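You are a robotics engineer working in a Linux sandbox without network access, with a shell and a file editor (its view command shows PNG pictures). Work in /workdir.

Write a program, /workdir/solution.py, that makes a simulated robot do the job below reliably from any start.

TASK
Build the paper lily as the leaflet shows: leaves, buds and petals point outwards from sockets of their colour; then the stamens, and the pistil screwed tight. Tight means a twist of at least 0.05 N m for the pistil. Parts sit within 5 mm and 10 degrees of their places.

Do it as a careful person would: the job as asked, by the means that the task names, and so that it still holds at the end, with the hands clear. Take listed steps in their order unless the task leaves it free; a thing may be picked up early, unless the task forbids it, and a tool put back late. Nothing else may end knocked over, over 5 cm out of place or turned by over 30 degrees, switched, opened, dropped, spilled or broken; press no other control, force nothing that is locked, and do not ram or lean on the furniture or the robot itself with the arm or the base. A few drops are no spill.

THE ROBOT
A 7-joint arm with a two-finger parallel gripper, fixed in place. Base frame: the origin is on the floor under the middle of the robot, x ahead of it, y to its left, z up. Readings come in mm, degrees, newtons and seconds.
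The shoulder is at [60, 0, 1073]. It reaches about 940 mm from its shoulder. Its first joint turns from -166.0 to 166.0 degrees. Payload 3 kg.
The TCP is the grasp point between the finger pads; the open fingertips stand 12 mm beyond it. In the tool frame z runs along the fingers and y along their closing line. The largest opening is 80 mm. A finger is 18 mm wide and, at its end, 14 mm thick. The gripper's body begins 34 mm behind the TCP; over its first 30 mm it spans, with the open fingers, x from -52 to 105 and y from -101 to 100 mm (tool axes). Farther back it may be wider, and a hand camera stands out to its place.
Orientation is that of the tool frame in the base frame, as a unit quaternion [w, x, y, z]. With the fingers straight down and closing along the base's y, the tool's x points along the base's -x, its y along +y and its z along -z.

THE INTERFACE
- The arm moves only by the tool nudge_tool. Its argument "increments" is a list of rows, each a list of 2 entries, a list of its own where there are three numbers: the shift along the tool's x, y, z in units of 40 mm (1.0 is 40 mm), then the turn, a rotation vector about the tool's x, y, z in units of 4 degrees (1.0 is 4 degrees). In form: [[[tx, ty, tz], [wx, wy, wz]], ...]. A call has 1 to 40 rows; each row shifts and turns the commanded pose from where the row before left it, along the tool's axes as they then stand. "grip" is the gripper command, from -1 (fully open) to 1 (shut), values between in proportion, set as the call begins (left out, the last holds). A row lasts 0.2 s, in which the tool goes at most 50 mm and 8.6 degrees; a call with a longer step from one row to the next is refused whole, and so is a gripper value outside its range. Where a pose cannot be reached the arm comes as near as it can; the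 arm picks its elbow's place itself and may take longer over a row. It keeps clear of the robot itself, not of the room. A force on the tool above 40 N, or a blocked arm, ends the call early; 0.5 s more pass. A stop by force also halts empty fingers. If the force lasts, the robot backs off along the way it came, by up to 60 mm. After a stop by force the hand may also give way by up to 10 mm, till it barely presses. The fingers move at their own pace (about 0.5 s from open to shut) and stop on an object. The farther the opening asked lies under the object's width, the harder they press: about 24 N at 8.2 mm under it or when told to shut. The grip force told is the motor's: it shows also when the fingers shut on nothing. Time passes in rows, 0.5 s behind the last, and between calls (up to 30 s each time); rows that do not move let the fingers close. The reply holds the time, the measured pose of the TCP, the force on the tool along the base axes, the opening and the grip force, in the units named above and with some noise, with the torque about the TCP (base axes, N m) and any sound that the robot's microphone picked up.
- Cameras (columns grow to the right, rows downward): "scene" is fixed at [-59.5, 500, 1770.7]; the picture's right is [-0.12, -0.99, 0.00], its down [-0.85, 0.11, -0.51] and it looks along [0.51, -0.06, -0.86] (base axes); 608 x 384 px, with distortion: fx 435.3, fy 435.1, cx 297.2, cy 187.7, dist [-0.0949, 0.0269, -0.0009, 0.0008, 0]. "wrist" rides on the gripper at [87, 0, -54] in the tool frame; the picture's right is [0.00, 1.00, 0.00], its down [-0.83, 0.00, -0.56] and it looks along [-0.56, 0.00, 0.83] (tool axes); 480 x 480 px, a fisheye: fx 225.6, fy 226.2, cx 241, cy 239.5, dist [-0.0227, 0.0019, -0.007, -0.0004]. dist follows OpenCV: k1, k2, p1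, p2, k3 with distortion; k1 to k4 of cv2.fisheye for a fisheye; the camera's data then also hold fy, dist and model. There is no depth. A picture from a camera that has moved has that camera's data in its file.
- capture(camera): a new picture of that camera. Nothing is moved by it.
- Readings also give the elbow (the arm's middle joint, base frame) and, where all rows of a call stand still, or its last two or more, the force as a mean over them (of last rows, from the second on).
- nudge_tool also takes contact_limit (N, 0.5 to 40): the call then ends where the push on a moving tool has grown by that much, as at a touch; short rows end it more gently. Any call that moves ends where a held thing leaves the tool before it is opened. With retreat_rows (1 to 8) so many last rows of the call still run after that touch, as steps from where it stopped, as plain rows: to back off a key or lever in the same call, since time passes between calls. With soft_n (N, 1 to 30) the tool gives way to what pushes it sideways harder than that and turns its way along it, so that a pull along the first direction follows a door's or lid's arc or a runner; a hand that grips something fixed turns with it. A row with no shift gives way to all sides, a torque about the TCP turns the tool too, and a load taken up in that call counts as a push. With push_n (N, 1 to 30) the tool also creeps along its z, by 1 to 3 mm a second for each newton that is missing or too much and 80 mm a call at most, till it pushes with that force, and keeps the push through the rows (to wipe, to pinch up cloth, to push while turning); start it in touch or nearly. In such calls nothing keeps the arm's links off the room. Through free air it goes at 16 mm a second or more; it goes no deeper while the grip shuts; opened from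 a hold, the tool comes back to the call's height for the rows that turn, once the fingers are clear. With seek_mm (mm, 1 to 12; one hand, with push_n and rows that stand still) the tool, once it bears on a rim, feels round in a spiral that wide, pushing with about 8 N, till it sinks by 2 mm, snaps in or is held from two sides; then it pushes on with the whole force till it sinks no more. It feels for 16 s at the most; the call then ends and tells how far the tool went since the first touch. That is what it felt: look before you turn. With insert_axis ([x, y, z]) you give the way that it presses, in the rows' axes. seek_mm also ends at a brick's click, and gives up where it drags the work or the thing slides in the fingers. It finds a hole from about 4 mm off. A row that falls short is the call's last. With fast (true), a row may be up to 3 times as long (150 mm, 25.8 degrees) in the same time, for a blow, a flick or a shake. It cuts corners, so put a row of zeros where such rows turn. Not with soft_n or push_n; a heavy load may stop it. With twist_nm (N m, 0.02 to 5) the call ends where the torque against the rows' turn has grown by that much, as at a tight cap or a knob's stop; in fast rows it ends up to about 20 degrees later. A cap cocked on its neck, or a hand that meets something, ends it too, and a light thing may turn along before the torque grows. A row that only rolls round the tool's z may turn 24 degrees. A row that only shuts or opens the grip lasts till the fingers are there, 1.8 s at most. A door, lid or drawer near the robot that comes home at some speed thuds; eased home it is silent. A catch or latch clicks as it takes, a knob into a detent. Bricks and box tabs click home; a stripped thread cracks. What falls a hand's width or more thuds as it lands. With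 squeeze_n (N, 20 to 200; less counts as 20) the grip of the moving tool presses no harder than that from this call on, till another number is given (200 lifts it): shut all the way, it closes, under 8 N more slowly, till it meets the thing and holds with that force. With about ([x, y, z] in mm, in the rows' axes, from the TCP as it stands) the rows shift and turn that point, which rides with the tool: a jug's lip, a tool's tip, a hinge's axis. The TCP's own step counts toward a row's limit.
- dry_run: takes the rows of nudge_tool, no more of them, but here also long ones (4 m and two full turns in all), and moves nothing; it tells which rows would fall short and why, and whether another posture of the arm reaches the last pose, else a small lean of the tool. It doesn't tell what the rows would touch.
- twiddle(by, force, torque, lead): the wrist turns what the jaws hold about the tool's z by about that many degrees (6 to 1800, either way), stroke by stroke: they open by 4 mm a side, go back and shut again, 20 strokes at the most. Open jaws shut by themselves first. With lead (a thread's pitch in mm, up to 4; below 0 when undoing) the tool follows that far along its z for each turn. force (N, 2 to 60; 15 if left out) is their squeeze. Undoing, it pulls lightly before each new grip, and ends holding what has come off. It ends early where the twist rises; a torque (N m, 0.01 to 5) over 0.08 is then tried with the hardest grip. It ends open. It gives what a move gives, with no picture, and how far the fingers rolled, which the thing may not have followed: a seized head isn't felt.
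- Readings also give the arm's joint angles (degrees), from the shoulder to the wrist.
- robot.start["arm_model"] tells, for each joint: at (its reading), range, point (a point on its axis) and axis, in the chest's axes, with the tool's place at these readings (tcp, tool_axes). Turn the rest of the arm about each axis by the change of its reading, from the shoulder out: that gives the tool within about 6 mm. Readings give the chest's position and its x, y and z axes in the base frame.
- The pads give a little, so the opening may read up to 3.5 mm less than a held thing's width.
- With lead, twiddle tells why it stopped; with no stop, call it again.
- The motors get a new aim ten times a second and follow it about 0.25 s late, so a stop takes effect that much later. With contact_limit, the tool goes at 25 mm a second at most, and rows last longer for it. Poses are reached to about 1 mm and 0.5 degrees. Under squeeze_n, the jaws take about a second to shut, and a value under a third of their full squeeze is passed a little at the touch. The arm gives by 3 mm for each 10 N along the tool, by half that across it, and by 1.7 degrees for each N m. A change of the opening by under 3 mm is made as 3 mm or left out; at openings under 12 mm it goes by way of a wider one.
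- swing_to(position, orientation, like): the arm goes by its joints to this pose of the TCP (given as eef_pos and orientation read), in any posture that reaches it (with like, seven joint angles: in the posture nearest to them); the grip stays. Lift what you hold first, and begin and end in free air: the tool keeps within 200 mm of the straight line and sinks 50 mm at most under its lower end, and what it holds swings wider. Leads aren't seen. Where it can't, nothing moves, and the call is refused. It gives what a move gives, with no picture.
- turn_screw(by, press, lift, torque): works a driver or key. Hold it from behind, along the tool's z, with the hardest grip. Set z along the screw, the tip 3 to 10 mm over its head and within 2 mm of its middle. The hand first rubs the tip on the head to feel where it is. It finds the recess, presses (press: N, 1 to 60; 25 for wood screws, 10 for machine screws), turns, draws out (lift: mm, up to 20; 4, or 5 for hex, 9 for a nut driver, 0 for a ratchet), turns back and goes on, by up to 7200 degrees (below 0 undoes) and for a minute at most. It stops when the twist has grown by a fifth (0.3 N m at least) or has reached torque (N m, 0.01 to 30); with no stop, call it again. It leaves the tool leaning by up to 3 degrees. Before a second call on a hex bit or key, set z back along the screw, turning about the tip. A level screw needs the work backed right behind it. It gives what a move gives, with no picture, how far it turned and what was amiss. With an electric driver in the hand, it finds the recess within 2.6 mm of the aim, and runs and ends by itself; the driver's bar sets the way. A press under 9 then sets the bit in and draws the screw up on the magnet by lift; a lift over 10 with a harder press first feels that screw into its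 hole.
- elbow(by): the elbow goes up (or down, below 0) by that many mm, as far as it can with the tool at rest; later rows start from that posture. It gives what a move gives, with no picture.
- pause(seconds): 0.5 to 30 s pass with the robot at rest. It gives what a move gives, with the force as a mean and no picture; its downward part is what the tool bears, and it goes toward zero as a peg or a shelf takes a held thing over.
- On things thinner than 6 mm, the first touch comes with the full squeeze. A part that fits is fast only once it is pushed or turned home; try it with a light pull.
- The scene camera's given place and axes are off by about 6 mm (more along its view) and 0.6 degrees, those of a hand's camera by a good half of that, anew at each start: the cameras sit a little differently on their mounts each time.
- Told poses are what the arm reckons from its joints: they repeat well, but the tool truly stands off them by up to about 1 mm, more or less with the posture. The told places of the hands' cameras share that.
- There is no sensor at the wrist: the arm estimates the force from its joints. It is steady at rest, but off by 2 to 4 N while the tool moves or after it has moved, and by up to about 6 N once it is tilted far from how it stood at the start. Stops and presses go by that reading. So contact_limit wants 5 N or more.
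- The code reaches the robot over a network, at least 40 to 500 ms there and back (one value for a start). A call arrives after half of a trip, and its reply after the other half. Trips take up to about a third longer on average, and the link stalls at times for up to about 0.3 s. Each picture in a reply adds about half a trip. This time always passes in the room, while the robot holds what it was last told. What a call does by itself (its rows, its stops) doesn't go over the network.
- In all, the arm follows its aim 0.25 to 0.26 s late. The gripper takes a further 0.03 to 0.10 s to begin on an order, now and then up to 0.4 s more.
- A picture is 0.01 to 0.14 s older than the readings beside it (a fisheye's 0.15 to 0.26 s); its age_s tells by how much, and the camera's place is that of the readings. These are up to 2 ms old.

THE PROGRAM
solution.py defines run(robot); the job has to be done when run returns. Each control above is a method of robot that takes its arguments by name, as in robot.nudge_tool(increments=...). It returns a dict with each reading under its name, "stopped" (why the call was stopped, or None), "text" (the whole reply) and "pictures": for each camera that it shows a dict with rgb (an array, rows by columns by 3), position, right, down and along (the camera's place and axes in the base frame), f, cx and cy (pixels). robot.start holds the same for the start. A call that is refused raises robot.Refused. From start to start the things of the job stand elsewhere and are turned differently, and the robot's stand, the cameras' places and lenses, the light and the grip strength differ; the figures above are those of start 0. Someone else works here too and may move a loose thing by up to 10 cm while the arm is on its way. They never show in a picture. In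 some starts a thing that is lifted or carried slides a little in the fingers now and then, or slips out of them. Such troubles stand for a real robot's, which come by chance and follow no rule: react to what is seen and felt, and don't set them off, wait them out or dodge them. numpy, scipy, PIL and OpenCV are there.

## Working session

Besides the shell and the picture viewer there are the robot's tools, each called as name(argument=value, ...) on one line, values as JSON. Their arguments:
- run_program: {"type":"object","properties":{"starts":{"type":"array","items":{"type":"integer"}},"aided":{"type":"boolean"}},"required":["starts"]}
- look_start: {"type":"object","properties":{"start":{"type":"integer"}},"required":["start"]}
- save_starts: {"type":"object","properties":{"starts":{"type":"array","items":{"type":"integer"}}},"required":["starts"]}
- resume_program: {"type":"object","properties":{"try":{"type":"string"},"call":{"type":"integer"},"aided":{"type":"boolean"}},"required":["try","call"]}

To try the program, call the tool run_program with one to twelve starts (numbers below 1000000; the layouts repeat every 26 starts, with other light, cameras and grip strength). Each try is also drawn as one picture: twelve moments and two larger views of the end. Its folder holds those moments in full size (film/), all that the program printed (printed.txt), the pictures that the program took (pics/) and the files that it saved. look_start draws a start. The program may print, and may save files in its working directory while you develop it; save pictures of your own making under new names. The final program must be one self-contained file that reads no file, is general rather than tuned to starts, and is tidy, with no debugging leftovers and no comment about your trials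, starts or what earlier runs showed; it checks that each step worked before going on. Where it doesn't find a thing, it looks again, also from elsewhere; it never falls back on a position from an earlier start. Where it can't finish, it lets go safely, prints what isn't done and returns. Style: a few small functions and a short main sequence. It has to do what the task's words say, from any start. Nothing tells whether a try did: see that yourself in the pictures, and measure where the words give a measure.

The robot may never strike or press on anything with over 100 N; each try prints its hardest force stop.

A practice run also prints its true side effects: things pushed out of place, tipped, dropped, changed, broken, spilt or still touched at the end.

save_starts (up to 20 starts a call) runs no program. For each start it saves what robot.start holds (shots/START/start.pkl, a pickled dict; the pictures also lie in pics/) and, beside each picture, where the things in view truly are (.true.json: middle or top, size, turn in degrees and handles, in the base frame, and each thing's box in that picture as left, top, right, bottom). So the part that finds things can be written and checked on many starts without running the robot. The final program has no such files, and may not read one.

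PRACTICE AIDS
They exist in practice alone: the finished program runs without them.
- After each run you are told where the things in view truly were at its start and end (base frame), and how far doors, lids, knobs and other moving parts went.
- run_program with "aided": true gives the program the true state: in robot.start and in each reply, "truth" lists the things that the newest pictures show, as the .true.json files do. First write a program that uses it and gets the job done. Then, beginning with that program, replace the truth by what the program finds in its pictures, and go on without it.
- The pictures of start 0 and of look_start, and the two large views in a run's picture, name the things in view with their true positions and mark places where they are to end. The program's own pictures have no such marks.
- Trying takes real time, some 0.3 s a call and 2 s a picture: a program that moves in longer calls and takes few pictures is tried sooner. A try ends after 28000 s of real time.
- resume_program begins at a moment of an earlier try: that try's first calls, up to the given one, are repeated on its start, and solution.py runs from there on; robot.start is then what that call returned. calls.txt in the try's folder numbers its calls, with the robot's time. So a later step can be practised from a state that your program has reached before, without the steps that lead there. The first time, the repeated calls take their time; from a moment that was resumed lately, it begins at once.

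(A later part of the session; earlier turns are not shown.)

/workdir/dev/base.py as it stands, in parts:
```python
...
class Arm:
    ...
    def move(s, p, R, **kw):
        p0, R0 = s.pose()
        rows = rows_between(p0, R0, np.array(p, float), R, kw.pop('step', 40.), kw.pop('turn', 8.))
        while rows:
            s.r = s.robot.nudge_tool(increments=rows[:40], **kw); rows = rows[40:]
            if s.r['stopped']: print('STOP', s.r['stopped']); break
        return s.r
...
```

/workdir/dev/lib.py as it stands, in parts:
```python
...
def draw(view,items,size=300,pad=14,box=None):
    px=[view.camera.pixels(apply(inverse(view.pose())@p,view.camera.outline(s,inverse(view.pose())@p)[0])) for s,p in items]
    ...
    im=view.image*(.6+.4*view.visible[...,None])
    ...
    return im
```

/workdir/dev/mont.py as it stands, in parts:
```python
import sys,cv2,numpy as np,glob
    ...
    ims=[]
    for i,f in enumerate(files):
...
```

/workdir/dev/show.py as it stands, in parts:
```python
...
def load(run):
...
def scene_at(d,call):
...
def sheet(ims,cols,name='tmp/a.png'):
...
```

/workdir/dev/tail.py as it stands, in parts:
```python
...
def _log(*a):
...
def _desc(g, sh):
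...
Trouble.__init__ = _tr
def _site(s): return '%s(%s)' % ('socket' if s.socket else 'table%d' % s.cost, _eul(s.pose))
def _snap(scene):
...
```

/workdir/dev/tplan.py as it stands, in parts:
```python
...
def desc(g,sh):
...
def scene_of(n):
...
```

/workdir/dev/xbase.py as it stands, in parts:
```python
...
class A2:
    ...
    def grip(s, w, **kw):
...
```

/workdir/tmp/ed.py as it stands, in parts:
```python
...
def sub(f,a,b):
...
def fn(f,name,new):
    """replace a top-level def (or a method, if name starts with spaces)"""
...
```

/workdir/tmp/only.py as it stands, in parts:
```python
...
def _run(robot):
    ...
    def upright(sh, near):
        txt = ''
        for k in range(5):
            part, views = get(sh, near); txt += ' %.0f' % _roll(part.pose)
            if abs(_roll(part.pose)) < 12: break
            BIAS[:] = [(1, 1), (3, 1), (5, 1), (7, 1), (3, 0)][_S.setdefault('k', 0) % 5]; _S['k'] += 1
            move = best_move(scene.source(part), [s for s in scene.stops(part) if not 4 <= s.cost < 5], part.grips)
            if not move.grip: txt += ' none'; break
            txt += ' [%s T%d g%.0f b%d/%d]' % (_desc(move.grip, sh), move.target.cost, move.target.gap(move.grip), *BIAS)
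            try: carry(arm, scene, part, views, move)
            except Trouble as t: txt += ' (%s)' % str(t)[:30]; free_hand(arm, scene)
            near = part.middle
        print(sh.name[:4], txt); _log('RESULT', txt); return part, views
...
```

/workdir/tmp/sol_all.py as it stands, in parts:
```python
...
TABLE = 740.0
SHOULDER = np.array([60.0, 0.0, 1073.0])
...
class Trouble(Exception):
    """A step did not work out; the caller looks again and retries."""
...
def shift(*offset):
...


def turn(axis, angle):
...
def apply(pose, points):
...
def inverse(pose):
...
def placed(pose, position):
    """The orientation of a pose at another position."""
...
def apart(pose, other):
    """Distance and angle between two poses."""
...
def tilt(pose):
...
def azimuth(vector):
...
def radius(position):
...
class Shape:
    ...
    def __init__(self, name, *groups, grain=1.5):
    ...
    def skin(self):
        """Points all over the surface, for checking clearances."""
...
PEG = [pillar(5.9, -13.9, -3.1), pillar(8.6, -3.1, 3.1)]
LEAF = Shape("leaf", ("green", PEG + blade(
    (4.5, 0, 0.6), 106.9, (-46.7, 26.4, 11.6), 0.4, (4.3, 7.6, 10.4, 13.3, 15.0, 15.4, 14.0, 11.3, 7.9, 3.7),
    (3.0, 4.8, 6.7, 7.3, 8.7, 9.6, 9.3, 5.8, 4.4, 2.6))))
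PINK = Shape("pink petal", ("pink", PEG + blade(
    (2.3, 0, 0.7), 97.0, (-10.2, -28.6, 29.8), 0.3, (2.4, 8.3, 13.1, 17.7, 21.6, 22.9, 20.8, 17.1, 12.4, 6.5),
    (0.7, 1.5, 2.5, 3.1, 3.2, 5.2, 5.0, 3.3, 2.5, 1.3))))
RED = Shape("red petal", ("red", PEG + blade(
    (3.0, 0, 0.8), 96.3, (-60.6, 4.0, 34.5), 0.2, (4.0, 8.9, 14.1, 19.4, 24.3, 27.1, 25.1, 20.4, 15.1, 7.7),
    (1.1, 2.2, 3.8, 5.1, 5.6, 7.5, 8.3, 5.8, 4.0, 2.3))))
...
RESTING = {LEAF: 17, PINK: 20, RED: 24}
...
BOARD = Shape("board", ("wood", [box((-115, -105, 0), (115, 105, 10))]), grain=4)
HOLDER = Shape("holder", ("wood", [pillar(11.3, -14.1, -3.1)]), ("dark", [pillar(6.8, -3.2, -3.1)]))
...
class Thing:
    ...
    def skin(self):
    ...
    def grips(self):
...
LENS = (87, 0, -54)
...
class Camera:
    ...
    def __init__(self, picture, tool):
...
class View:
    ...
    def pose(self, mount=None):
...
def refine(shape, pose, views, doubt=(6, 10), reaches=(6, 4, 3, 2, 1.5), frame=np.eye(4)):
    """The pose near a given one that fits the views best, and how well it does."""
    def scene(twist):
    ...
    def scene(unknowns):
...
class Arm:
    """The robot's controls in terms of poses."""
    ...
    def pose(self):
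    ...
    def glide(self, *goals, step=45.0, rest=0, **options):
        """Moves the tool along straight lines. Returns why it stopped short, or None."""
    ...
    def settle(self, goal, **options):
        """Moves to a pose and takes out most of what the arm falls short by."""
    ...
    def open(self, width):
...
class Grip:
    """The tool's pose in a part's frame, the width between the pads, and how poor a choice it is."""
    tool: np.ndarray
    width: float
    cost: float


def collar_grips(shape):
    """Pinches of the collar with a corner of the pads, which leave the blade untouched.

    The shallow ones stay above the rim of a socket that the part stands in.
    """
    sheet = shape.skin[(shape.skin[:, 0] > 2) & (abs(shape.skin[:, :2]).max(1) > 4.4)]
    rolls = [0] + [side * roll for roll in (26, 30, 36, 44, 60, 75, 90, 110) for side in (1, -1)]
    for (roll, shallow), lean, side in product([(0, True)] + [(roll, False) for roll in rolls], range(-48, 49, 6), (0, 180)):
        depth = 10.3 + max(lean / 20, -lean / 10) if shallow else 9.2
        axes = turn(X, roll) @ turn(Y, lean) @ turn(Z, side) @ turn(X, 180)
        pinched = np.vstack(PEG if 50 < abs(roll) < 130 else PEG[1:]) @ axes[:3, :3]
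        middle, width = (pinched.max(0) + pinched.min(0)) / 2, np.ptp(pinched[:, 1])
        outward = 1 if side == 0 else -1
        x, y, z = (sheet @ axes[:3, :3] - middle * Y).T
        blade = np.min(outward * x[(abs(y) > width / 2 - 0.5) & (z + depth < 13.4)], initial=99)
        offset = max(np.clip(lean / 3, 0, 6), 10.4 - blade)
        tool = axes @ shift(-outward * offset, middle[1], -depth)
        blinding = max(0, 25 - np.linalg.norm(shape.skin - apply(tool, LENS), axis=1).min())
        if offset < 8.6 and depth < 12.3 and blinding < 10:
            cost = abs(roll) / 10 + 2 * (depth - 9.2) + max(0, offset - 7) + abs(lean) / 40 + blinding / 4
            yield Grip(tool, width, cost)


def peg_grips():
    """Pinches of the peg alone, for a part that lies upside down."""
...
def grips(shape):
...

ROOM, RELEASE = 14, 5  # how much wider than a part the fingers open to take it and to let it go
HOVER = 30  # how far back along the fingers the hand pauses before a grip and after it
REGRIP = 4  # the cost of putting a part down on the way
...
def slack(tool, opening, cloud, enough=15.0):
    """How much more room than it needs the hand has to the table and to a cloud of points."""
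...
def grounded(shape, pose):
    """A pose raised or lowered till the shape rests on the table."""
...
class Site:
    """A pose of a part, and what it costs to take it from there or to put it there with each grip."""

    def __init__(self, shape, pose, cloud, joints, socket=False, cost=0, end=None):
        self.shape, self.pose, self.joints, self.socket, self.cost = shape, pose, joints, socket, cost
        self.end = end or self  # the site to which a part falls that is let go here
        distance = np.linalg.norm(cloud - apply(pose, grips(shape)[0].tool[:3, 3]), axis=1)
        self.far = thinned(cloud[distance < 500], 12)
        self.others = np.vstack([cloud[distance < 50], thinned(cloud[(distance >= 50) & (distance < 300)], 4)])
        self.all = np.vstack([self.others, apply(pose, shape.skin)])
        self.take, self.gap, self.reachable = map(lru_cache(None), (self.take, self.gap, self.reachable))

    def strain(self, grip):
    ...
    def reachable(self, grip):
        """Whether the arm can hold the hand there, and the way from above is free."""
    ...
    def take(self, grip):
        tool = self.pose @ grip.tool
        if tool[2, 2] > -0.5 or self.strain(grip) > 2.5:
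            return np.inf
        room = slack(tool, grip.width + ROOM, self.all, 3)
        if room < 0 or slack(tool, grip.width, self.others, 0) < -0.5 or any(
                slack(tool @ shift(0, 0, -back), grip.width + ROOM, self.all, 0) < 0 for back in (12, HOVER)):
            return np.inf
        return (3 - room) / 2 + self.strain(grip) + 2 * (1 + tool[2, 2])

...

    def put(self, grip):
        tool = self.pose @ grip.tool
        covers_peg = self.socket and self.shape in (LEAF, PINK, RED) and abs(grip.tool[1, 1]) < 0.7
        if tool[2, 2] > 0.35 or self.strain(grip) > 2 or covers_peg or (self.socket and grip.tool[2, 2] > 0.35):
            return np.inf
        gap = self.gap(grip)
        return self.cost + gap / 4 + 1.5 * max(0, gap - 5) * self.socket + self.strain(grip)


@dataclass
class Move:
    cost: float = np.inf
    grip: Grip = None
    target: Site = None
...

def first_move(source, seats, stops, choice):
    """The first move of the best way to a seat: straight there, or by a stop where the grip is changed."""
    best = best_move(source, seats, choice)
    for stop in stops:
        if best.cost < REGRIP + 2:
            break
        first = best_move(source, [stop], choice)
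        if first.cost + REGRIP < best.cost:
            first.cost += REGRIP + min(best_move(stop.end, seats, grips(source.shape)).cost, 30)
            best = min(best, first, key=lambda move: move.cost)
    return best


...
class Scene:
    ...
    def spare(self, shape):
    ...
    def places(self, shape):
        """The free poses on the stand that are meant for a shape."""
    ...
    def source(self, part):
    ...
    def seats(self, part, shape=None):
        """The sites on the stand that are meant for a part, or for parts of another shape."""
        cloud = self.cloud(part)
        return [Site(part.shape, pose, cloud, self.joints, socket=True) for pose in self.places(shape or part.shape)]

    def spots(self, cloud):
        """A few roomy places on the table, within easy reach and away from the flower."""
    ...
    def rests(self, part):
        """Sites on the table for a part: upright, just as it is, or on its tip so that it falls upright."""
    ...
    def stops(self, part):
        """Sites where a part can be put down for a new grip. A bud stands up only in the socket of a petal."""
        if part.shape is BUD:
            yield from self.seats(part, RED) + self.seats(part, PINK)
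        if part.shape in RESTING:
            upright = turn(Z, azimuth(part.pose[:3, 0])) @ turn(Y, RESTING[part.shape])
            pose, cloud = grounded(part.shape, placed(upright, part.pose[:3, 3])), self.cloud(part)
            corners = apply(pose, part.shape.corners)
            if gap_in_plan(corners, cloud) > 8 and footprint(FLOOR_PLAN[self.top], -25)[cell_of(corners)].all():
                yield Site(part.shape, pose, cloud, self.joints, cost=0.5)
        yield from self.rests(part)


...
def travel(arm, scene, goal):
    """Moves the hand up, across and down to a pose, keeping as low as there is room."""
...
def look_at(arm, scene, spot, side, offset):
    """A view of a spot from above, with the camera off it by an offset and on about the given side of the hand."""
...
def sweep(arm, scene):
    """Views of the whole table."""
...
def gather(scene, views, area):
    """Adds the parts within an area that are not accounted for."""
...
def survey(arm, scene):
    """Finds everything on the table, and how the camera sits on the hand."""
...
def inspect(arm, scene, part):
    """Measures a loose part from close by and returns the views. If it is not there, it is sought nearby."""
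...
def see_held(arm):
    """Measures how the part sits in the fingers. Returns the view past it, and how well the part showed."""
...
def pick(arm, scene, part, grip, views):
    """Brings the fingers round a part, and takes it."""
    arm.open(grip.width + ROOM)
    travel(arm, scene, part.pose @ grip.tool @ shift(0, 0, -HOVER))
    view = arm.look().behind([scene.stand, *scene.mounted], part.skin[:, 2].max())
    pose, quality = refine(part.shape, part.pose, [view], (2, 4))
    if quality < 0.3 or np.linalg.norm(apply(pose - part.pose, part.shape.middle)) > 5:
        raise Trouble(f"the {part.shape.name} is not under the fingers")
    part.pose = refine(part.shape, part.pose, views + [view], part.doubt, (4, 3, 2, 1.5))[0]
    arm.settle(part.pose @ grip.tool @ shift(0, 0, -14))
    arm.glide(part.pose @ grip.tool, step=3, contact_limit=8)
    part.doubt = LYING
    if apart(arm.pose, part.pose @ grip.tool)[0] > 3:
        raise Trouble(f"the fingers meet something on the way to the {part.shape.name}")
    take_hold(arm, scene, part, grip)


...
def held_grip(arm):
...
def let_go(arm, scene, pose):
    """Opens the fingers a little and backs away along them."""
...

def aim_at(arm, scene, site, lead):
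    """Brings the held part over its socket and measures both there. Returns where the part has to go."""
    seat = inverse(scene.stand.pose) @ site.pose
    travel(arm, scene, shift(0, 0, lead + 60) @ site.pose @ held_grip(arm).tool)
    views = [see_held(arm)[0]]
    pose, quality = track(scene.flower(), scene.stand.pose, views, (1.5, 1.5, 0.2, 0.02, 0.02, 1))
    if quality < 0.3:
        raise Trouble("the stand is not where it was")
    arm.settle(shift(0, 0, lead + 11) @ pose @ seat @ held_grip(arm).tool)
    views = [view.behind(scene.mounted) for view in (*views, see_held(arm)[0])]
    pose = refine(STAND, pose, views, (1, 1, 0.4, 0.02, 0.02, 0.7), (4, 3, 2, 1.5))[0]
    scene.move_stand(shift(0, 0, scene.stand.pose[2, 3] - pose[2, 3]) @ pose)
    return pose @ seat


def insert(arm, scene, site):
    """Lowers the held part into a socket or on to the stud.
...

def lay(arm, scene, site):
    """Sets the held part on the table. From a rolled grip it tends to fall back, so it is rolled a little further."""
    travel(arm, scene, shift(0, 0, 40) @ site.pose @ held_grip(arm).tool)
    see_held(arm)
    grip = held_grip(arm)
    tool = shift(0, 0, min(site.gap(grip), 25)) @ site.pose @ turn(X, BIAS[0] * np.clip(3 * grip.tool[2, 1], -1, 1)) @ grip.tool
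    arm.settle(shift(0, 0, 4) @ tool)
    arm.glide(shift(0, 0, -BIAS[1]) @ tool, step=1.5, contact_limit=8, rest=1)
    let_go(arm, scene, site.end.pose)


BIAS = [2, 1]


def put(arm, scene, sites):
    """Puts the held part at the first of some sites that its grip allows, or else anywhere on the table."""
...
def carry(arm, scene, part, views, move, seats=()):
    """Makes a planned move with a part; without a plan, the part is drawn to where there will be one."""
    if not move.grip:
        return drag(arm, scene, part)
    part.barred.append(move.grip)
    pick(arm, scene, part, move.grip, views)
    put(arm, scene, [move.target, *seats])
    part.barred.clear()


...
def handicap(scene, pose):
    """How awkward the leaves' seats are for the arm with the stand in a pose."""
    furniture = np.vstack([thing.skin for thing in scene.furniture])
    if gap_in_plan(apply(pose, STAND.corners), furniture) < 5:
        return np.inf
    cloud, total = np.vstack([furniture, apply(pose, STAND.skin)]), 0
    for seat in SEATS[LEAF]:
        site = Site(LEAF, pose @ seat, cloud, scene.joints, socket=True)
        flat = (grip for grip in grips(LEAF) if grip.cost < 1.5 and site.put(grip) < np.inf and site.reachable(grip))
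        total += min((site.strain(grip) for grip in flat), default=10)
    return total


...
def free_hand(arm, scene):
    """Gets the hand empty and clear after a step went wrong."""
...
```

```bash
cd /workdir; cat > tmp/t4.py <<'EOF'
import sys; sys.path.insert(0,'/workdir/dev')
from show import *
for run in ('033_start26','033_start31','033_start33','030_start30','030_start27'):
    d,view=load(run); S=scene_at(d,60)
    for b in [t for t in S.furniture if t.shape is BOARD]:
        H=[apply(inverse(b.pose),t.pose[:3,3]) for t in S.furniture if t.shape is HOLDER]
        print(run,b.pose[:3,3].round(),round(azimuth(b.pose[:3,0])),sorted([tuple(int(round(x)) for x in h[:2]) for h in H if abs(h[:2]).max()<120]))
d,view=load('033_start31'); S=scene_at(d,60)
H=[t for t in S.furniture if t.shape is HOLDER]
c=[]
for i,v in enumerate(d['views']):
    cam=(v['tool']@v['mount'])
    for h in H:
        l=apply(inverse(cam),h.pose[:3,3])
        if l[2]>0.8*np.linalg.norm(l): c.append((np.linalg.norm(l),i,id(h),h))
c.sort(key=lambda x:x[0]); ims=[]; seen=set()
for dist,i,k,h in c:
    if k in seen: continue
    seen.add(k); print(round(dist),i); ims.append(draw(view(i),[(HOLDER,h.pose)],250,pad=30))
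    if len(ims)==4: break
sheet(ims,4)
EOF
./py tmp/t4.py; grep -n "def draw" -A16 dev/lib.py
```

```text
033_start26 [282. 568. 740.] 135 [(-83, 74), (-75, -65), (0, -65), (75, -64), (75, 81)]
033_start26 [708. 159. 740.] 131 [(-90, 79), (-35, 79), (0, -65)]
033_start31 [673.  36. 740.] 135 [(-90, 80), (-75, -66), (-36, 80), (-1, -65), (75, -65)]
033_start31 [247. 462. 740.] 135 [(-77, -65), (-76, 81), (-1, -65), (-1, 81), (74, -65), (75, 81)]
033_start33 [318. 530. 740.] 135 [(-76, -66), (-75, 79), (0, -66), (0, 80), (12, 96), (74, -66), (76, 79)]
033_start33 [743. 106. 740.] 135 [(-89, 79), (-75, -65), (-34, 80), (75, -65)]
030_start30 [745.  36. 740.] 135 [(-89, 80), (-35, 80), (0, -65), (75, -65)]
030_start30 [318. 462. 740.] 135 [(-76, -65), (-76, 80), (0, -65), (0, 80), (74, -65), (74, 81)]
030_start27 [ 97. 601. 740.] 138 [(-75, -66), (-75, 80), (0, -66), (0, 79), (75, -66), (75, 80), (90, -1)]
030_start27 [506. 195. 740.] 135 [(-89, 81), (-34, 80), (75, -65)]
79 21
91 252
100 81
104 254
20:def draw(view,items,size=300,pad=14,box=None):
21-    px=[view.camera.pixels(apply(inverse(view.pose())@p,view.camera.outline(s,inverse(view.pose())@p)[0])) for s,p in items]
22-    x=np.vstack(px); b=px[0] if box is None else np.array(box); b=np.clip(b,0,480); m=(b.min(0)+b.max(0))/2; K=size/((b.max(0)-b.min(0)).max()+pad)
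23-    im=view.image*(.6+.4*view.visible[...,None])
24-    im=cv2.warpAffine(np.uint8(im.clip(0,255))[...,::-1].copy(),np.array([[K,0,size/2-K*m[0]],[0,K,size/2-K*m[1]]]),(size,size),flags=cv2.INTER_CUBIC)
25-    for u in (x-m)*K+size/2: cv2.circle(im,(int(round(u[0])),int(round(u[1]))),1 if K>3 else 0,(255,0,0),-1)
26-    return im
```

View /workdir/tmp/a.png

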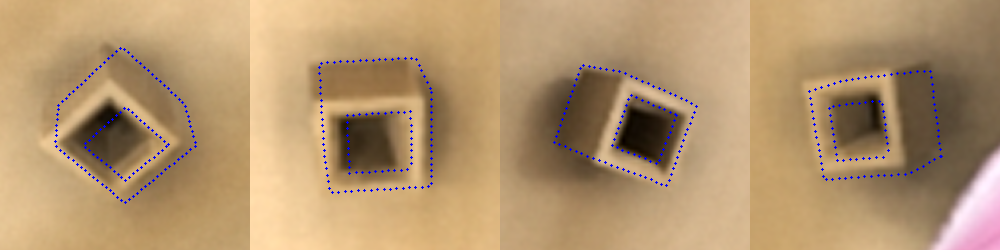

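```bash
cd /workdir; cat > tmp/t4.py <<'EOF'
import sys; sys.path.insert(0,'/workdir/dev')
from show import *
d,view=load('033_start31'); S=scene_at(d,60)
H=[t for t in S.furniture if t.shape is HOLDER]
for h in H:
    txt=''; n=0
    for i,v in enumerate(d['views']):
        l=apply(inverse(v['tool']@v['mount']),h.pose[:3,3]); cam=(v['tool']@v['mount'])[:3,3]
        if i>13 and l[2]>0.75*np.linalg.norm(l) and np.linalg.norm(l)<220 and np.linalg.norm((cam-h.pose[:3,3])[:2])<90 and n<7:
            p,q=refine(HOLDER,h.pose,[view(i)],(3,3,0.1,0.01,0.01,0.01),(4,3,2,1.5)); n+=1
            txt+=' [%d %.2f %.1f %.1f]'%(np.linalg.norm(l),q,*(p-h.pose)[:2,3])
    print(h.pose[:3,3].round(1),txt)
EOF
./py tmp/t4.py
```

```text
[641.9 -45.7 763.7] 
[665.6 135.  764. ]  [147 0.40 -1.1 -1.1] [94 0.22 -0.3 0.2] [99 0.24 -0.3 -0.2]
[680.8 -84.3 763.8] 
[719.6  81.8 763.8]  [161 0.32 -2.1 -0.3]
[772.9  29.4 763.8] 
[136.7 457.1 763.7]  [210 0.34 0.9 -1.0] [104 0.29 0.6 -0.9]
[190.6 404.2 763.5] 
[240.3 560.2 763.9]  [206 0.40 -0.7 -1.5] [79 0.21 -0.3 -0.8] [84 0.26 -0.9 -1.7] [161 0.28 -0.8 -1.5]
[244.2 351.  763.4]  [156 0.29 -0.9 -0.3] [91 0.30 -0.9 -0.6] [100 0.28 -0.5 -0.3]
[293.6 507.2 763.8]  [203 0.35 -0.6 -1.4] [146 0.25 -0.5 -2.0]
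[347.  454.  763.8]  [160 0.29 -1.1 -1.3] [118 0.21 -0.7 -0.8] [124 0.22 -0.9 -1.1] [121 0.23 -0.9 -0.9] [122 0.21 -0.6 -1.1]
```

```bash
cd /workdir; cat > tmp/e.py <<'EOF'
from ed import *
sub('p4','''    def __init__(self, shape, pose, cloud, joints, socket=False, cost=0, end=None):
        self.shape, self.pose, self.joints, self.socket, self.cost = shape, pose, joints, socket, cost
''','''    def __init__(self, shape, pose, cloud, joints, socket=None, cost=0, end=None):
        self.shape, self.pose, self.joints, self.cost = shape, pose, joints, cost
        self.socket = socket  # the stand or the holder that takes the part here, if any
''')
fn('p4','    put','''
    def put(self, grip):
        tool, squareness = self.pose @ grip.tool, abs(grip.tool[1, 1])
        if tool[2, 2] > 0.35 or self.strain(grip) > 2:
            return np.inf
        if self.socket and (grip.tool[2, 2] > 0.35 or self.shape in RESTING and squareness < 0.7):  # the peg is covered
            return np.inf
        gap = self.gap(grip)
        if self.socket:
            return self.cost + gap / 4 + 1.5 * max(0, gap - 5) + self.strain(grip)
        topples = self.shape in RESTING and squareness < 0.98 and tilt(self.pose) < 25
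        return self.cost + gap / 4 + 6 * topples + self.strain(grip)
''')
sub('p5','socket=True) for pose in self.places(shape or part.shape)]','''self.stand) for pose in self.places(shape or part.shape)]

    def holders(self, part):
        """The sites in the empty holders on the boards."""
        cloud = self.cloud(part)
        others = cKDTree(self.cloud(part, *self.furniture[1:]))
        for holder, yaw in product(self.furniture, range(0, 360, 90)):
            pose = holder.pose @ turn(Z, yaw)
            if holder.shape is HOLDER and others.query(apply(pose, part.shape.corners))[0].min() > 12:
                yield Site(part.shape, pose, cloud, self.joints, holder, 0.5 + apart(pose, part.pose)[0] / 500)''')
sub('p5','''        if part.shape in RESTING:
            upright''','''        if part.shape in RESTING:
            yield from self.holders(part)
            upright''')
sub('p6','socket=True' if False else '''def aim_at(arm, scene, site, lead):''','''def check_holder(arm, scene, site):
    """Measures the holder of a site from above, and forgets it if it does not show as an empty one."""
    holder, spot = site.socket, site.pose[:3, 3]
    view = look_at(arm, scene, spot, azimuth(spot - SHOULDER), 0 * Z)
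    pose, quality = refine(HOLDER, holder.pose, [view], (3, 3, 0.1, 0.01, 0.01, 0.01), (5, 3, 2, 1.5))
    if quality < 0.18:
        scene.furniture.remove(holder)
        raise Trouble("the holder is not where it was")
    holder.pose, site.pose = pose, placed(site.pose, pose[:3, 3])


def aim_at(arm, scene, site, lead):''')
sub('p6','''    views = [see_held(arm)[0]]
''','''    views = [see_held(arm)[0]]
    if site.socket is not scene.stand:
        return site.pose
''')
sub('p6','''    part.barred.append(move.grip)
''','''    if move.target.socket in scene.furniture:
        check_holder(arm, scene, move.target)
    part.barred.append(move.grip)
''')
fn('p6','lay','''
def lay(arm, scene, site):
    """Sets the held part on the table."""
    travel(arm, scene, shift(0, 0, 40) @ site.pose @ held_grip(arm).tool)
    see_held(arm)
    tool = shift(0, 0, min(site.gap(held_grip(arm)), 25)) @ site.pose @ held_grip(arm).tool
    arm.settle(shift(0, 0, 4) @ tool)
    arm.glide(shift(0, 0, -0.5) @ tool, step=1.5, contact_limit=8, rest=1)
    let_go(arm, scene, site.end.pose)
''')
sub('p6','''BIAS = [2, 1]


''','')
sub('p7','scene.joints, socket=True)','scene.joints, scene.stand)')
sub('dev/tail.py',"('socket' if s.socket else","(s.socket.shape.name[:5] if s.socket else")
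EOF
cd tmp && python3 e.py && cd .. && ./mk && cat > tmp/t1.py <<'EOF'
import sys; sys.path.insert(0,'/workdir/dev')
from tplan import *
for n in (0,5):
  S=scene_of(n)
  spot=list(S.spots(S.cloud()))[0]; print(spot)
  for sh,pitch,roll in ((PINK,16,-39.5),(LEAF,9,-53),(LEAF,7,59),(RED,20,-44)):
    txt=''
    for yaw in range(0,360,90):
        p=Thing(sh,grounded(sh,shift(spot)@turn(Z,yaw)@turn(Y,pitch)@turn(X,roll)@shift(-sh.middle))); S.loose.append(p)
        t0=time.time(); seats=S.seats(p); m=first_move(S.source(p),seats,S.stops(p),p.grips); S.loose.remove(p)
        txt+=' z%.0f '%p.pose[2,3]+('none' if not m.grip else f'{desc(m.grip,sh)}>{m.target.socket.shape.name if m.target.socket else "T"}{m.target.cost:.0f}_{m.target.gap(m.grip):.1f} c{m.cost:.0f}')+' %.0fs|'%(time.time()-t0)
    print(sh.name,txt)
EOF
./py tmp/t1.py
```

```text
1725 solution.py
[ 80. 658.   0.]
pink petal  z753 r26l0i>holder1_1.4 c13 24s| z753 r26l0i>holder1_1.4 c13 24s| z753 r26l0o>holder1_1.4 c13 24s| z753 r26l0o>holder1_1.4 c13 23s|
leaf  z751 r44l12i>stand0_6.8 c10 6s| z751 r44l12i>stand0_6.8 c10 6s| z751 r44l12i>stand0_6.8 c10 6s| z751 r44l12i>stand0_6.8 c10 6s|
leaf  z750 r-60l0i>T7_0.0 c19 7s| z750 r-60l0i>T7_0.0 c19 7s| z750 r-60l0i>T7_0.0 c19 8s| z750 r-60l0i>T7_0.0 c19 7s|
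red petal  z753 r26l0i>stand0_4.0 c5 0s| z753 r26l0i>stand0_4.0 c5 0s| z753 r26l0i>stand0_4.0 c5 0s| z753 r26l0i>stand0_4.0 c5 0s|
[436. 550.   0.]
pink petal  z753 r26l0i>holder1_1.4 c13 29s| z753 r26l0i>holder1_1.4 c13 28s| z753 r26l0o>holder1_1.4 c13 28s| z753 r26l0o>holder1_1.4 c13 27s|
leaf  z751 r44l12i>stand0_6.8 c10 7s| z751 r44l12i>stand0_6.8 c10 7s| z751 r44l12i>stand0_6.8 c10 7s| z751 r44l12i>stand0_6.8 c10 7s|
leaf  z750 r-60l0i>T7_0.0 c19 8s| z750 r-60l0i>T7_0.0 c19 8s| z750 r-60l0i>T7_0.0 c19 6s| z750 r-60l0i>T7_0.0 c19 7s|
red petal  z753 r26l0i>stand0_4.0 c5 0s| z753 r26l0i>stand0_4.0 c5 0s| z753 r26l0i>stand0_4.0 c5 0s| z753 r26l0i>stand0_4.0 c5 0s|
```

```bash
cd /workdir; cat > tmp/e.py <<'EOF'
from ed import *
sub('p4','''    """The tool's pose in a part's frame, the width between the pads, and how poor a choice it is."""
    tool: np.ndarray
    width: float
    cost: float
''','''    """The tool's pose in a part's frame, the width between the pads, and how poor a choice it is."""
    tool: np.ndarray
    width: float
    cost: float
    room: float = 13  # how much wider the fingers open to get round the part

    @property
    def opening(self):
        return self.width + self.room
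''')
fn('p4','collar_grips','''
def collar_grips(shape):
    """Pinches of the collar with a corner of the pads, which leave the blade untouched.

    The shallow ones stay above the rim of a socket; the rolled ones are for a part that lies on its side.
    """
    sheet = shape.skin[(shape.skin[:, 0] > 2) & (abs(shape.skin[:, :2]).max(1) > 4.4)]
    kinds = [(0, None, 13), (0, 9.2, 13)] + [(side * roll, depth, room) for side in (1, -1) for roll, depth, room in (
        (26, 9.2, 8), (30, 9.4, 6), (35, 9.8, 6), (40, 10.2, 6), (60, 6.3, 10), (75, 9.2, 10), (90, 9.2, 10), (110, 9.2, 10))]
    for (roll, depth, room), lean, side in product(kinds, range(-48, 49, 6), (0, 180)):
        depth = depth or 10.3 + max(lean / 20, -lean / 10)
        axes = turn(X, roll) @ turn(Y, lean) @ turn(Z, side) @ turn(X, 180)
        pinched = np.vstack(PEG if abs(roll) > 50 else PEG[1:]) @ axes[:3, :3]
        middle, width = (pinched.max(0) + pinched.min(0)) / 2, np.ptp(pinched[:, 1])
        outward = 1 if side == 0 else -1
        x, y, z = (sheet @ axes[:3, :3] - middle * Y).T
        blade = np.min(outward * x[(abs(y) > width / 2 - 0.5) & (z + depth < 13.4)], initial=99)
        offset = max(np.clip(lean / 3, 0, 6), 10.4 - blade)
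        tool = axes @ shift(-outward * offset, middle[1], -depth)
        blinding = max(0, 25 - np.linalg.norm(shape.skin - apply(tool, LENS), axis=1).min())
        if offset < 8.6 and depth < 12.3 and blinding < 10:
            cost = abs(roll) / 10 + 2 * max(0, depth - 9.2) + max(0, offset - 7) + abs(lean) / 40 + blinding / 4
            yield Grip(tool, width, cost, room)
''')
sub('p4','''ROOM, RELEASE = 14, 5  # how much wider than a part the fingers open to take it and to let it go''','''RELEASE = 5  # how much wider than a part the fingers open to let it go''')
sub('p4','''        room = slack(tool, grip.width + ROOM, self.all, 3)
        if room < 0 or slack(tool, grip.width, self.others, 0) < -0.5 or any(
                slack(tool @ shift(0, 0, -back), grip.width + ROOM, self.all, 0) < 0 for back in (12, HOVER)):''','''        room = slack(tool, grip.opening, self.all, 3)
        if room < -0.7 or slack(tool, grip.width, self.others, 0) < -0.7 or any(
                slack(tool @ shift(0, 0, -back), grip.opening, self.all, 0) < 0 for back in (12, HOVER)):''')
sub('p4','''        self.take, self.gap, self.reachable = map(lru_cache(None), (self.take, self.gap, self.reachable))''','''        self.take, self.gap, self.reachable = map(lru_cache(None), (self.take, self.gap, self.reachable))''')
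fn('p4','best_move','''
def best_move(source, targets, choice, limit=np.inf):
    """The best way to bring a part from one site to any of some others, with a choice of grips."""
    best = Move(limit)
    for grip in choice:
        if grip.cost < best.cost and grip.cost + source.take(grip) < best.cost:
            for target in targets:
                cost = grip.cost + source.take(grip)
                cost += target.put(grip) if cost + target.cost < best.cost else np.inf
                if cost < best.cost and source.reachable(grip) and target.reachable(grip):
                    best = Move(cost, grip, target)
    return best
''')
fn('p4','first_move','''
def first_move(source, seats, stops, choice):
    """The first move of the best way to a seat: straight there, or by a stop where the grip is changed."""
    best, every = best_move(source, seats, choice), grips(source.shape)
    least = min([20] + [grip.cost + seat.put(grip) for grip in every if grip.cost < 6 for seat in seats])
    for stop in stops if best.cost > REGRIP + least + 2 else ():
        first = best_move(source, [stop], choice, best.cost - REGRIP - least - 2)
        if first.grip:
            first.cost += REGRIP + best_move(stop.end, seats, every, 30).cost
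            best = min(best, first, key=lambda move: move.cost)
    return best
''')
sub('p6','''    arm.open(grip.width + ROOM)
    travel''','''    arm.open(grip.opening)
    travel''')
sub('p6','arm.open(grip.width + ROOM)','arm.open(grip.opening + 4)')
EOF
cd tmp && python3 e.py && cd .. && ./mk && ./py tmp/t1.py
```

```text
1731 solution.py
[ 80. 658.   0.]
pink petal  z753 r26l0o>holder1_1.4 c13 2s| z753 r26l0i>holder1_1.4 c13 2s| z753 r26l0o>holder1_1.4 c13 2s| z753 r26l0o>holder1_1.4 c14 2s|
leaf  z751 r35l12i>stand0_4.0 c8 2s| z751 r35l12i>stand0_4.0 c8 2s| z751 r35l12i>stand0_4.0 c8 2s| z751 r35l12i>stand0_4.0 c8 2s|
leaf  z750 r-40l0o>holder1_4.7 c19 4s| z750 r-40l0o>holder1_4.7 c19 4s| z750 r-40l0o>holder1_4.7 c19 4s| z750 r-40l0o>holder1_4.7 c19 4s|
red petal  z753 r26l0o>stand0_4.0 c5 2s| z753 r26l0o>stand0_4.0 c5 1s| z753 r26l0o>stand0_4.0 c5 1s| z753 r26l0o>stand0_4.0 c5 1s|
[436. 550.   0.]
pink petal  z753 r26l0o>holder1_1.4 c13 3s| z753 r26l0o>holder1_1.4 c13 3s| z753 r26l0o>holder1_1.4 c14 3s| z753 r26l0i>holder1_1.4 c13 3s|
leaf  z751 r35l12i>stand0_4.0 c8 2s| z751 r35l12i>stand0_4.0 c8 2s| z751 r35l12i>stand0_4.0 c8 2s| z751 r35l12i>stand0_4.0 c8 2s|
leaf  z750 r-40l0o>holder1_4.7 c19 4s| z750 r-40l0o>holder1_4.7 c19 4s| z750 r-40l0o>holder1_4.7 c19 4s| z750 r-40l0o>holder1_4.7 c19 4s|
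red petal  z753 r26l0o>stand0_4.0 c5 1s| z753 r26l0o>stand0_4.0 c5 1s| z753 r26l0o>stand0_4.0 c5 1s| z753 r26l0o>stand0_4.0 c5 1s|
```

```bash
cd /workdir; cat > tmp/only.py <<'EOF'
def _roll(p): return Rotation.from_matrix(p[:3, :3]).as_euler('ZYX', degrees=True)[2]
def _run(robot):
    arm = Arm(robot); scene = Scene(arm.joints); survey(arm, scene); out = []
    def get(sh, near):
        for _ in range(4):
            try:
                if not scene.spare(sh): gather(scene, sweep(arm, scene), True)
                part = min(scene.spare(sh), key=lambda p: np.linalg.norm(p.middle - near))
                return part, inspect(arm, scene, part)
            except Trouble: pass
    def do(part, views, move):
        try: carry(arm, scene, part, views, move); return ''
        except Trouble as t:
            with suppress(Trouble): free_hand(arm, scene)
            return ' (%s)' % str(t)[:30]
    def upright(sh, near):
        txt = ''
        for k in range(6):
            part, views = get(sh, near); txt += ' %.0f/%.0f' % (_roll(part.pose), part.pose[2, 3] - TABLE)
            if abs(_roll(part.pose)) < 12 or k == 5: break
            move = best_move(scene.source(part), [s for s in scene.stops(part) if not 4 <= s.cost < 6], part.grips)
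            if not move.grip: txt += ' none'; break
            txt += ' [%s %s g%.1f]' % (_desc(move.grip, sh), 'H' if move.target.socket else 'T%d' % move.target.cost, move.target.gap(move.grip))
            txt += do(part, views, move)
            near = part.middle
        print(sh.name[:4], txt); _log('RESULT', txt); return part, views
    for sh, todo in ((LEAF, 'ssssf'), (RED, 'sssf'), (PINK, 'ss')):
        near = min(scene.spare(sh), key=lambda p: abs(radius(p.middle) - 600)).middle
        part, views = upright(sh, near)
        for n, what in enumerate(todo):
            tip = shift(sh.corners[sh.corners[:, 0].argmax()]); cloud = scene.cloud(part)
            base = [s for s in scene.rests(part) if s.cost < 3]
            sites = [Site(sh, grounded(sh, s.pose @ (shift(-100, 0, 0) @ tip @ turn(Y, 95) @ inverse(tip) if what == 'f' else turn(X, 26 * (-1) ** n))), cloud, arm.joints, cost=s.cost, end=s) for s in base]
            move = best_move(scene.source(part), sites, part.grips)
            if not move.grip: print('no', what); continue
            if t := do(part, views, move): print(t)
            part, views = upright(sh, part.middle)
EOF
./mk tmp/only.py
```

```text
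1768 solution.py
```

run_program(starts=[31,33])

```text
start 31: the program ran to its end; ended at 1710 s after 930 calls; force stops 1, the hardest at 40 N; side effects: lily outer on the floor; picture: runs/034_start31/film.png
truly, at the start (base frame, mm): flower stand middle [542.0, 289.0, 809.0], turned -114.0 degrees; paper leaf middle [305.0, 261.0, 745.0], turned -49.0 degrees; paper leaf middle [416.0, 184.0, 745.0], turned -137.0 degrees; paper leaf middle [130.0, 596.0, 745.0], turned 17.0 degrees; paper bud middle [489.0, 72.0, 747.0], turned -82.0 degrees; paper bud middle [859.0, -21.0, 747.0], turned 90.0 degrees; pink petal middle [320.0, 687.0, 745.0], turned -169.0 degrees; pink petal middle [442.0, 405.0, 745.0], turned 23.0 degrees; pink petal middle [124.0, 417.0, 752.0], turned 81.0 degrees; red petal middle [469.0, 92.0, 746.0], turned -104.0 degrees; red petal middle [768.0, -148.0, 746.0], turned 174.0 degrees; red petal middle [660.0, 184.0, 746.0], turned -34.0 degrees; stamen ring middle [726.0, 8.0, 775.0], turned 92.0 degrees; pistil middle [629.0, 14.0, 783.0], turned -135.0 degrees; peg board middle [247.0, 460.0, 750.0], turned -45.0 degrees
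truly, at the end (base frame, mm): flower stand middle [542.0, 289.0, 809.0], turned -114.0 degrees; paper leaf middle [495.0, 160.0, 744.0], turned -55.0 degrees; paper leaf middle [285.0, 66.0, 749.0], turned -143.0 degrees; paper bud middle [525.0, 38.0, 749.0], turned -145.0 degrees; paper bud middle [859.0, -21.0, 747.0], turned 90.0 degrees; pink petal middle [320.0, 687.0, 745.0], turned -169.0 degrees; pink petal middle [442.0, 405.0, 745.0], turned 23.0 degrees; pink petal middle [285.0, 402.0, 16.0], turned -90.0 degrees; red petal middle [518.0, 21.0, 750.0], turned -160.0 degrees; red petal middle [768.0, -148.0, 746.0], turned 174.0 degrees; red petal middle [411.0, 223.0, 795.0], turned 120.0 degrees; stamen ring middle [726.0, 8.0, 775.0], turned 92.0 degrees; pistil middle [629.0, 14.0, 783.0], turned -135.0 degrees; peg board middle [427.0, 92.0, 765.0], turned 37.0 degrees; peg board middle [672.0, 35.0, 750.0], turned -45.0 degrees
leaf  -0/14
leaf  60/12 [r-40l0i H g4.7] -1/24
leaf  -53/13 [r30l0o H g3.7] -1/24
leaf  62/14 [r-35l0o H g4.2] (the fingers missed the leaf) 62/14 [r-35l0i H g4.2] (the fingers missed the leaf) 61/13 [r-35l-6o H g4.9] (the fingers missed the leaf) 61/11 [r-40l0o H g4.7] -1/24
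leaf  -53/12 [r30l-6o H g4.4] 74/36 [r-35l0o H g4.2] (the fingers missed the leaf) 73/32 [r-30l-12o H g5.1] -1/24
leaf  178/8 [r180l-10i T8 g0.0] -52/9 [r40l0o H g4.7] (the leaf does not go in) -53/10 [r35l-6o H g4.9] -1/24
red   -44/12 [r26l0o H g0.4] -0/24
red   42/12 [r-26l0o H g0.4] (the holder is not where it was) 42/12 [r-26l0i H g0.4] 0/24
red   -44/12 [r26l0o H g0.4] -1/24
red   42/12 [r-26l0o H g0.4] 2/24
 (the arm fell short)
line 1727, in run
    try: _run(robot)
         ~~~~^^^^^^^
  File "solution.py", line 1768, in _run
    part, views = upright(sh, part.middle)
                  ~~~~~~~^^^^^^^^^^^^^^^^^
  File "solution.py", line 1750, in upright
    part, views = get(sh, near); txt += ' %.0f/%.0f' % (_roll(part.pose), part.pose[2, 3] - TABLE)
    ^^^^^^^^^^^
TypeError: cannot unpack non-iterable NoneType object

mounted 0 calls 930 cpu 75 troubles 13 ['c232 the fingers missed the leaf', 'c255 the fingers missed the leaf', 'c278 the fingers missed the leaf', 'c415 the fingers missed the leaf']

start 33: the program ran to its end; ended at 1714 s after 1018 calls; force stops 1, the hardest at 42 N; side effects: none; picture: runs/034_start33/film.png
truly, at the start (base frame, mm): flower stand middle [695.0, 352.0, 809.0], turned 135.0 degrees; paper leaf middle [299.0, 787.0, 745.0], turned 45.0 degrees; paper leaf middle [560.0, 402.0, 745.0], turned 8.0 degrees; paper leaf middle [535.0, 644.0, 745.0], turned 32.0 degrees; paper bud middle [806.0, -22.0, 750.0], turned -49.0 degrees; paper bud middle [625.0, 29.0, 747.0], turned -174.0 degrees; pink petal middle [235.0, 440.0, 745.0], turned 139.0 degrees; pink petal middle [407.0, 342.0, 745.0], turned 128.0 degrees; pink petal middle [471.0, 698.0, 745.0], turned 63.0 degrees; red petal middle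 [572.0, 247.0, 746.0], turned -77.0 degrees; red petal middle [820.0, 184.0, 773.0], turned 45.0 degrees; red petal middle [946.0, 29.0, 746.0], turned 40.0 degrees; stamen ring middle [699.0, -32.0, 766.0], turned -43.0 degrees; pistil middle [700.0, 85.0, 783.0], turned -135.0 degrees; peg board middle [318.0, 530.0, 750.0], turned -45.0 degrees
truly, at the end (base frame, mm): flower stand middle [695.0, 352.0, 809.0], turned 135.0 degrees; paper leaf middle [299.0, 787.0, 745.0], turned 45.0 degrees; paper leaf middle [187.0, 689.0, 749.0], turned 79.0 degrees; paper leaf middle [535.0, 644.0, 745.0], turned 32.0 degrees; paper bud middle [804.0, -22.0, 751.0], turned -48.0 degrees; paper bud middle [625.0, 29.0, 747.0], turned -174.0 degrees; pink petal middle [221.0, 421.0, 745.0], turned 147.0 degrees; pink petal middle [781.0, 18.0, 767.0], turned 45.0 degrees; pink petal middle [471.0, 698.0, 745.0], turned 63.0 degrees; red petal middle [767.0, 173.0, 773.0], turned -45.0 degrees; red petal middle [820.0, 182.0, 773.0], turned 45.0 degrees; red petal middle [946.0, 29.0, 746.0], turned 40.0 degrees; stamen ring middle [699.0, -32.0, 766.0], turned -43.0 degrees; pistil middle [699.0, 85.0, 783.0], turned -135.0 degrees; peg board middle [742.0, 106.0, 750.0], turned -45.0 degrees
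leaf  -0/13
leaf  59/10 [r-40l-6o H g5.4] 0/24
leaf  -53/11 [r35l0i H g4.2] -1/24
leaf  -0/23
 (the arm fell short)
leaf  0/14
leaf  180/14 [r180l-10i T8 g0.0] 49/20 [r-26l0i H g0.4] (the holder is not where it was) 50/21 [r-26l0o H g0.4] (the holder is not where it was) 49/20 [r-26l0i H g0.4] (the holder is not where it was) 49/20 [r-26l0o H g0.4] (the holder is not where it was) 49/20
red   -44/10 [r30l0i H g3.7] -0/24
red   44/11 [r-26l0o H g0.4] (the holder is not where it was) 44/11 [r-26l0o H g0.4] (the holder is not where it was) 43/11 [r-26l0o H g0.4] 1/24
red   -44/10 [r30l0i H g3.7] -1/24
red   43/11 [r-26l0o H g0.4] 0/24
red   178/7 [r-180l0i T8 g0.0] -44/11 [r26l0o H g0.4] -1/24
pink  0/14
pink  39/11 [r-26l0o H g0.4] 0/24
pink  -40/13 [r26l0i H g1.4] 28/29 [r0l-6i H g0.0] (the holder is not where it was) 29/30 [r0l-6i H g0.0] -0/24
mounted 0 calls 1018 cpu 76 troubles 10 ['c240 the arm fell short', 'c335 the leaf is not where it was', 'c346 the holder is not where it was', 'c358 the holder is not where it was']
```

```bash
cd /workdir; W=230 ./lg 034_start31 840 900 | grep -v " f[0-9]" | head -30; echo; W=230 ./lg 034_start33 215 262 | grep -v " f[0-9]" | head -30; W=200 ./lg 034_start33 300 420 "holder|inspect|SOUND|stopped"
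```

```text
c843 sq25 op 8.0 g24 F -0.1 0.4 0.2 
c847 take_hold -> held-plan 0.1 -0.0 0.1 0.1 0.2 -0.1
c847 lay table1(118.0 578.3 755.2 180.0 24.0 26.0)
c854 let_go off -0.5 -0.5 0.9 25.6 -0.0 -0.2
c864 inspect -> red petal 116.7 578.3 752.4 -178.4 21.2 42.4 r591 low -2.3
c864 carry 4.9 r-26l0o holde(346.9 453.8 763.8 45.1 -0.0 -0.0) gap 0.4
c876 sq25 op 9.9 g24 F -0.2 -1.2 2.6 
c880 take_hold -> held-plan -0.1 -0.0 -0.3 1.0 -0.0 -0.3
c880 insert holde(343.2 451.5 763.8 45.1 -0.0 -0.0) gap 0.0
c891 cl6 op 9.8 g24 F -1.0 -0.4 2.8 stopped in row 4
c891 let_go off 0.1 0.4 4.1 -0.3 0.5 -0.8
c900 inspect -> red petal 344.1 452.1 764.0 46.4 3.2 1.8 r574 low 9.8
c900 RESULT 42/12 [r-26l0o H g0.4] 2/24
c900 carry 9.8 r0l-18i table1(94.2 578.3 833.0 -0.0 61.0 180.0) gap 8.1

c221 inspect -> leaf 191.8 631.7 763.5 111.0 3.9 -0.5 r685 low 9.4
c221 RESULT -0/23
c221 carry 1.0 r-0l0o table1(192.0 632.0 756.9 120.0 17.0 -26.0) gap 0.0
c231 sq25 op 8.4 g21 F 0.7 0.5 0.8 
c235 take_hold -> held-plan -0.7 0.0 -0.1 0.3 0.8 0.3
c235 lay table1(192.0 632.0 756.9 120.0 17.0 -26.0)
c240 SHORT -0.6 2.1 9.8 0.4 -0.2 0.2 z 39.9 F 0.2 -4.0 22.8 st 557 [ 54 50 36 100 -75 61 -172] clock: 406.6|eef_pos: [189.0, 630.1, 779.9]|orientation: [0.243, 0.451, 0.85, 0.123]|contact_force: [0.2, -4.0, 22.8]|mean force: [0.08
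c240 TROUBLE the arm fell short
c240 free_hand 
c241 SHORT 0.4 -1.7 -9.1 -0.5 0.4 -0.1 z 60.8 F 0.5 -1.7 2.3 st 550 [ 52 48 38 101 -73 62 -174] clock: 408.1|eef_pos: [189.4, 628.4, 800.8]|orientation: [0.242, 0.451, 0.851, 0.117]|contact_force: [0.5, -1.7, 2.3]|ft_torque: [-0.1
c241 lay table1(43.6 646.2 755.1 0.0 17.0 0.0)
c249 let_go off 0.3 -0.2 -0.2 -0.1 0.2 -0.2
c258 inspect -> leaf 44.1 646.7 754.5 -0.0 17.2 0.5 r647 low -0.9
c258 RESULT 0/14
c258 carry 1.3 r0l-12i table1(82.2 646.2 847.9 180.0 68.0 180.0) gap 0.0
c322 f74 inspect leaf v 60 61 q 0.02 (0.02 0.28) d 1.0 -1.1 0.5 -0.3 1.1 -0.2
c342 f77 inspect leaf v 66 67 q 0.69 (0.69 0.69) d 0.0 0.6 1.5 2.4 1.9 -0.5
c342 inspect -> leaf 172.4 640.3 759.9 78.8 16.1 49.4 r697 low 0.4
c346 f78 check_holder holder v 68 q 0.07 d 1.1 1.4 -0.0 0.0 -0.0 -0.0
c346 TROUBLE the holder is not where it was
c354 f79 inspect leaf v 69 70 q 0.71 (0.71 0.69) d 0.2 0.2 0.7 -0.2 0.3 0.1
c354 inspect -> leaf 172.5 640.5 760.6 78.9 16.4 49.7 r697 low 0.5
c358 f80 check_holder holder v 71 q 0.01 d -0.4 -0.2 0.0 -0.0 0.0 -0.0
c358 TROUBLE the holder is not where it was
c366 f81 inspect leaf v 72 73 q 0.70 (0.70 0.71) d 0.1 -0.1 -0.9 -0.5 -0.7 0.1
c366 inspect -> leaf 172.6 640.5 759.7 78.8 16.7 48.9 r697 low -0.9
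c370 f82 check_holder holder v 74 q 0.01 d 0.5 -0.1 0.0 -0.0 -0.0 -0.0
c370 TROUBLE the holder is not where it was
c378 f83 inspect leaf v 75 76 q 0.72 (0.72 0.71) d -0.1 0.1 0.7 -0.2 0.6 -0.1
c378 inspect -> leaf 172.5 640.6 760.4 78.8 17.0 49.5 r697 low -0.8
c382 f84 check_holder holder v 77 q 0.01 d -0.1 0.0 0.0 0.0 0.0 0.0
c382 TROUBLE the holder is not where it was
c390 f85 inspect leaf v 78 79 q 0.67 (0.67 0.67) d 0.1 -0.1 -0.9 0.6 -1.0 0.1
c390 inspect -> leaf 172.6 640.5 759.5 78.7 16.3 48.6 r697 low -0.1
c390 RESULT 180/14 [r180l-10i T8 g0.0] 49/20 [r-26l0i H g0.4] (the holder is not where it was) 50/21 [r-26l0o H g0.4] (the holder is not where it was) 49/20 [r-26l0i H g0.4] (the holder is not where i
c397 f86 inspect red petal v 80 81 q 0.78 (0.78 0.79) d -1.4 -0.5 2.6 -1.2 2.0 0.2
c397 inspect -> red petal 553.7 287.2 750.5 -76.5 19.3 -44.0 r575 low -1.9
c401 f87 check_holder holder v 82 q 0.40 d -2.0 0.8 -0.0 0.0 0.0 0.0
```

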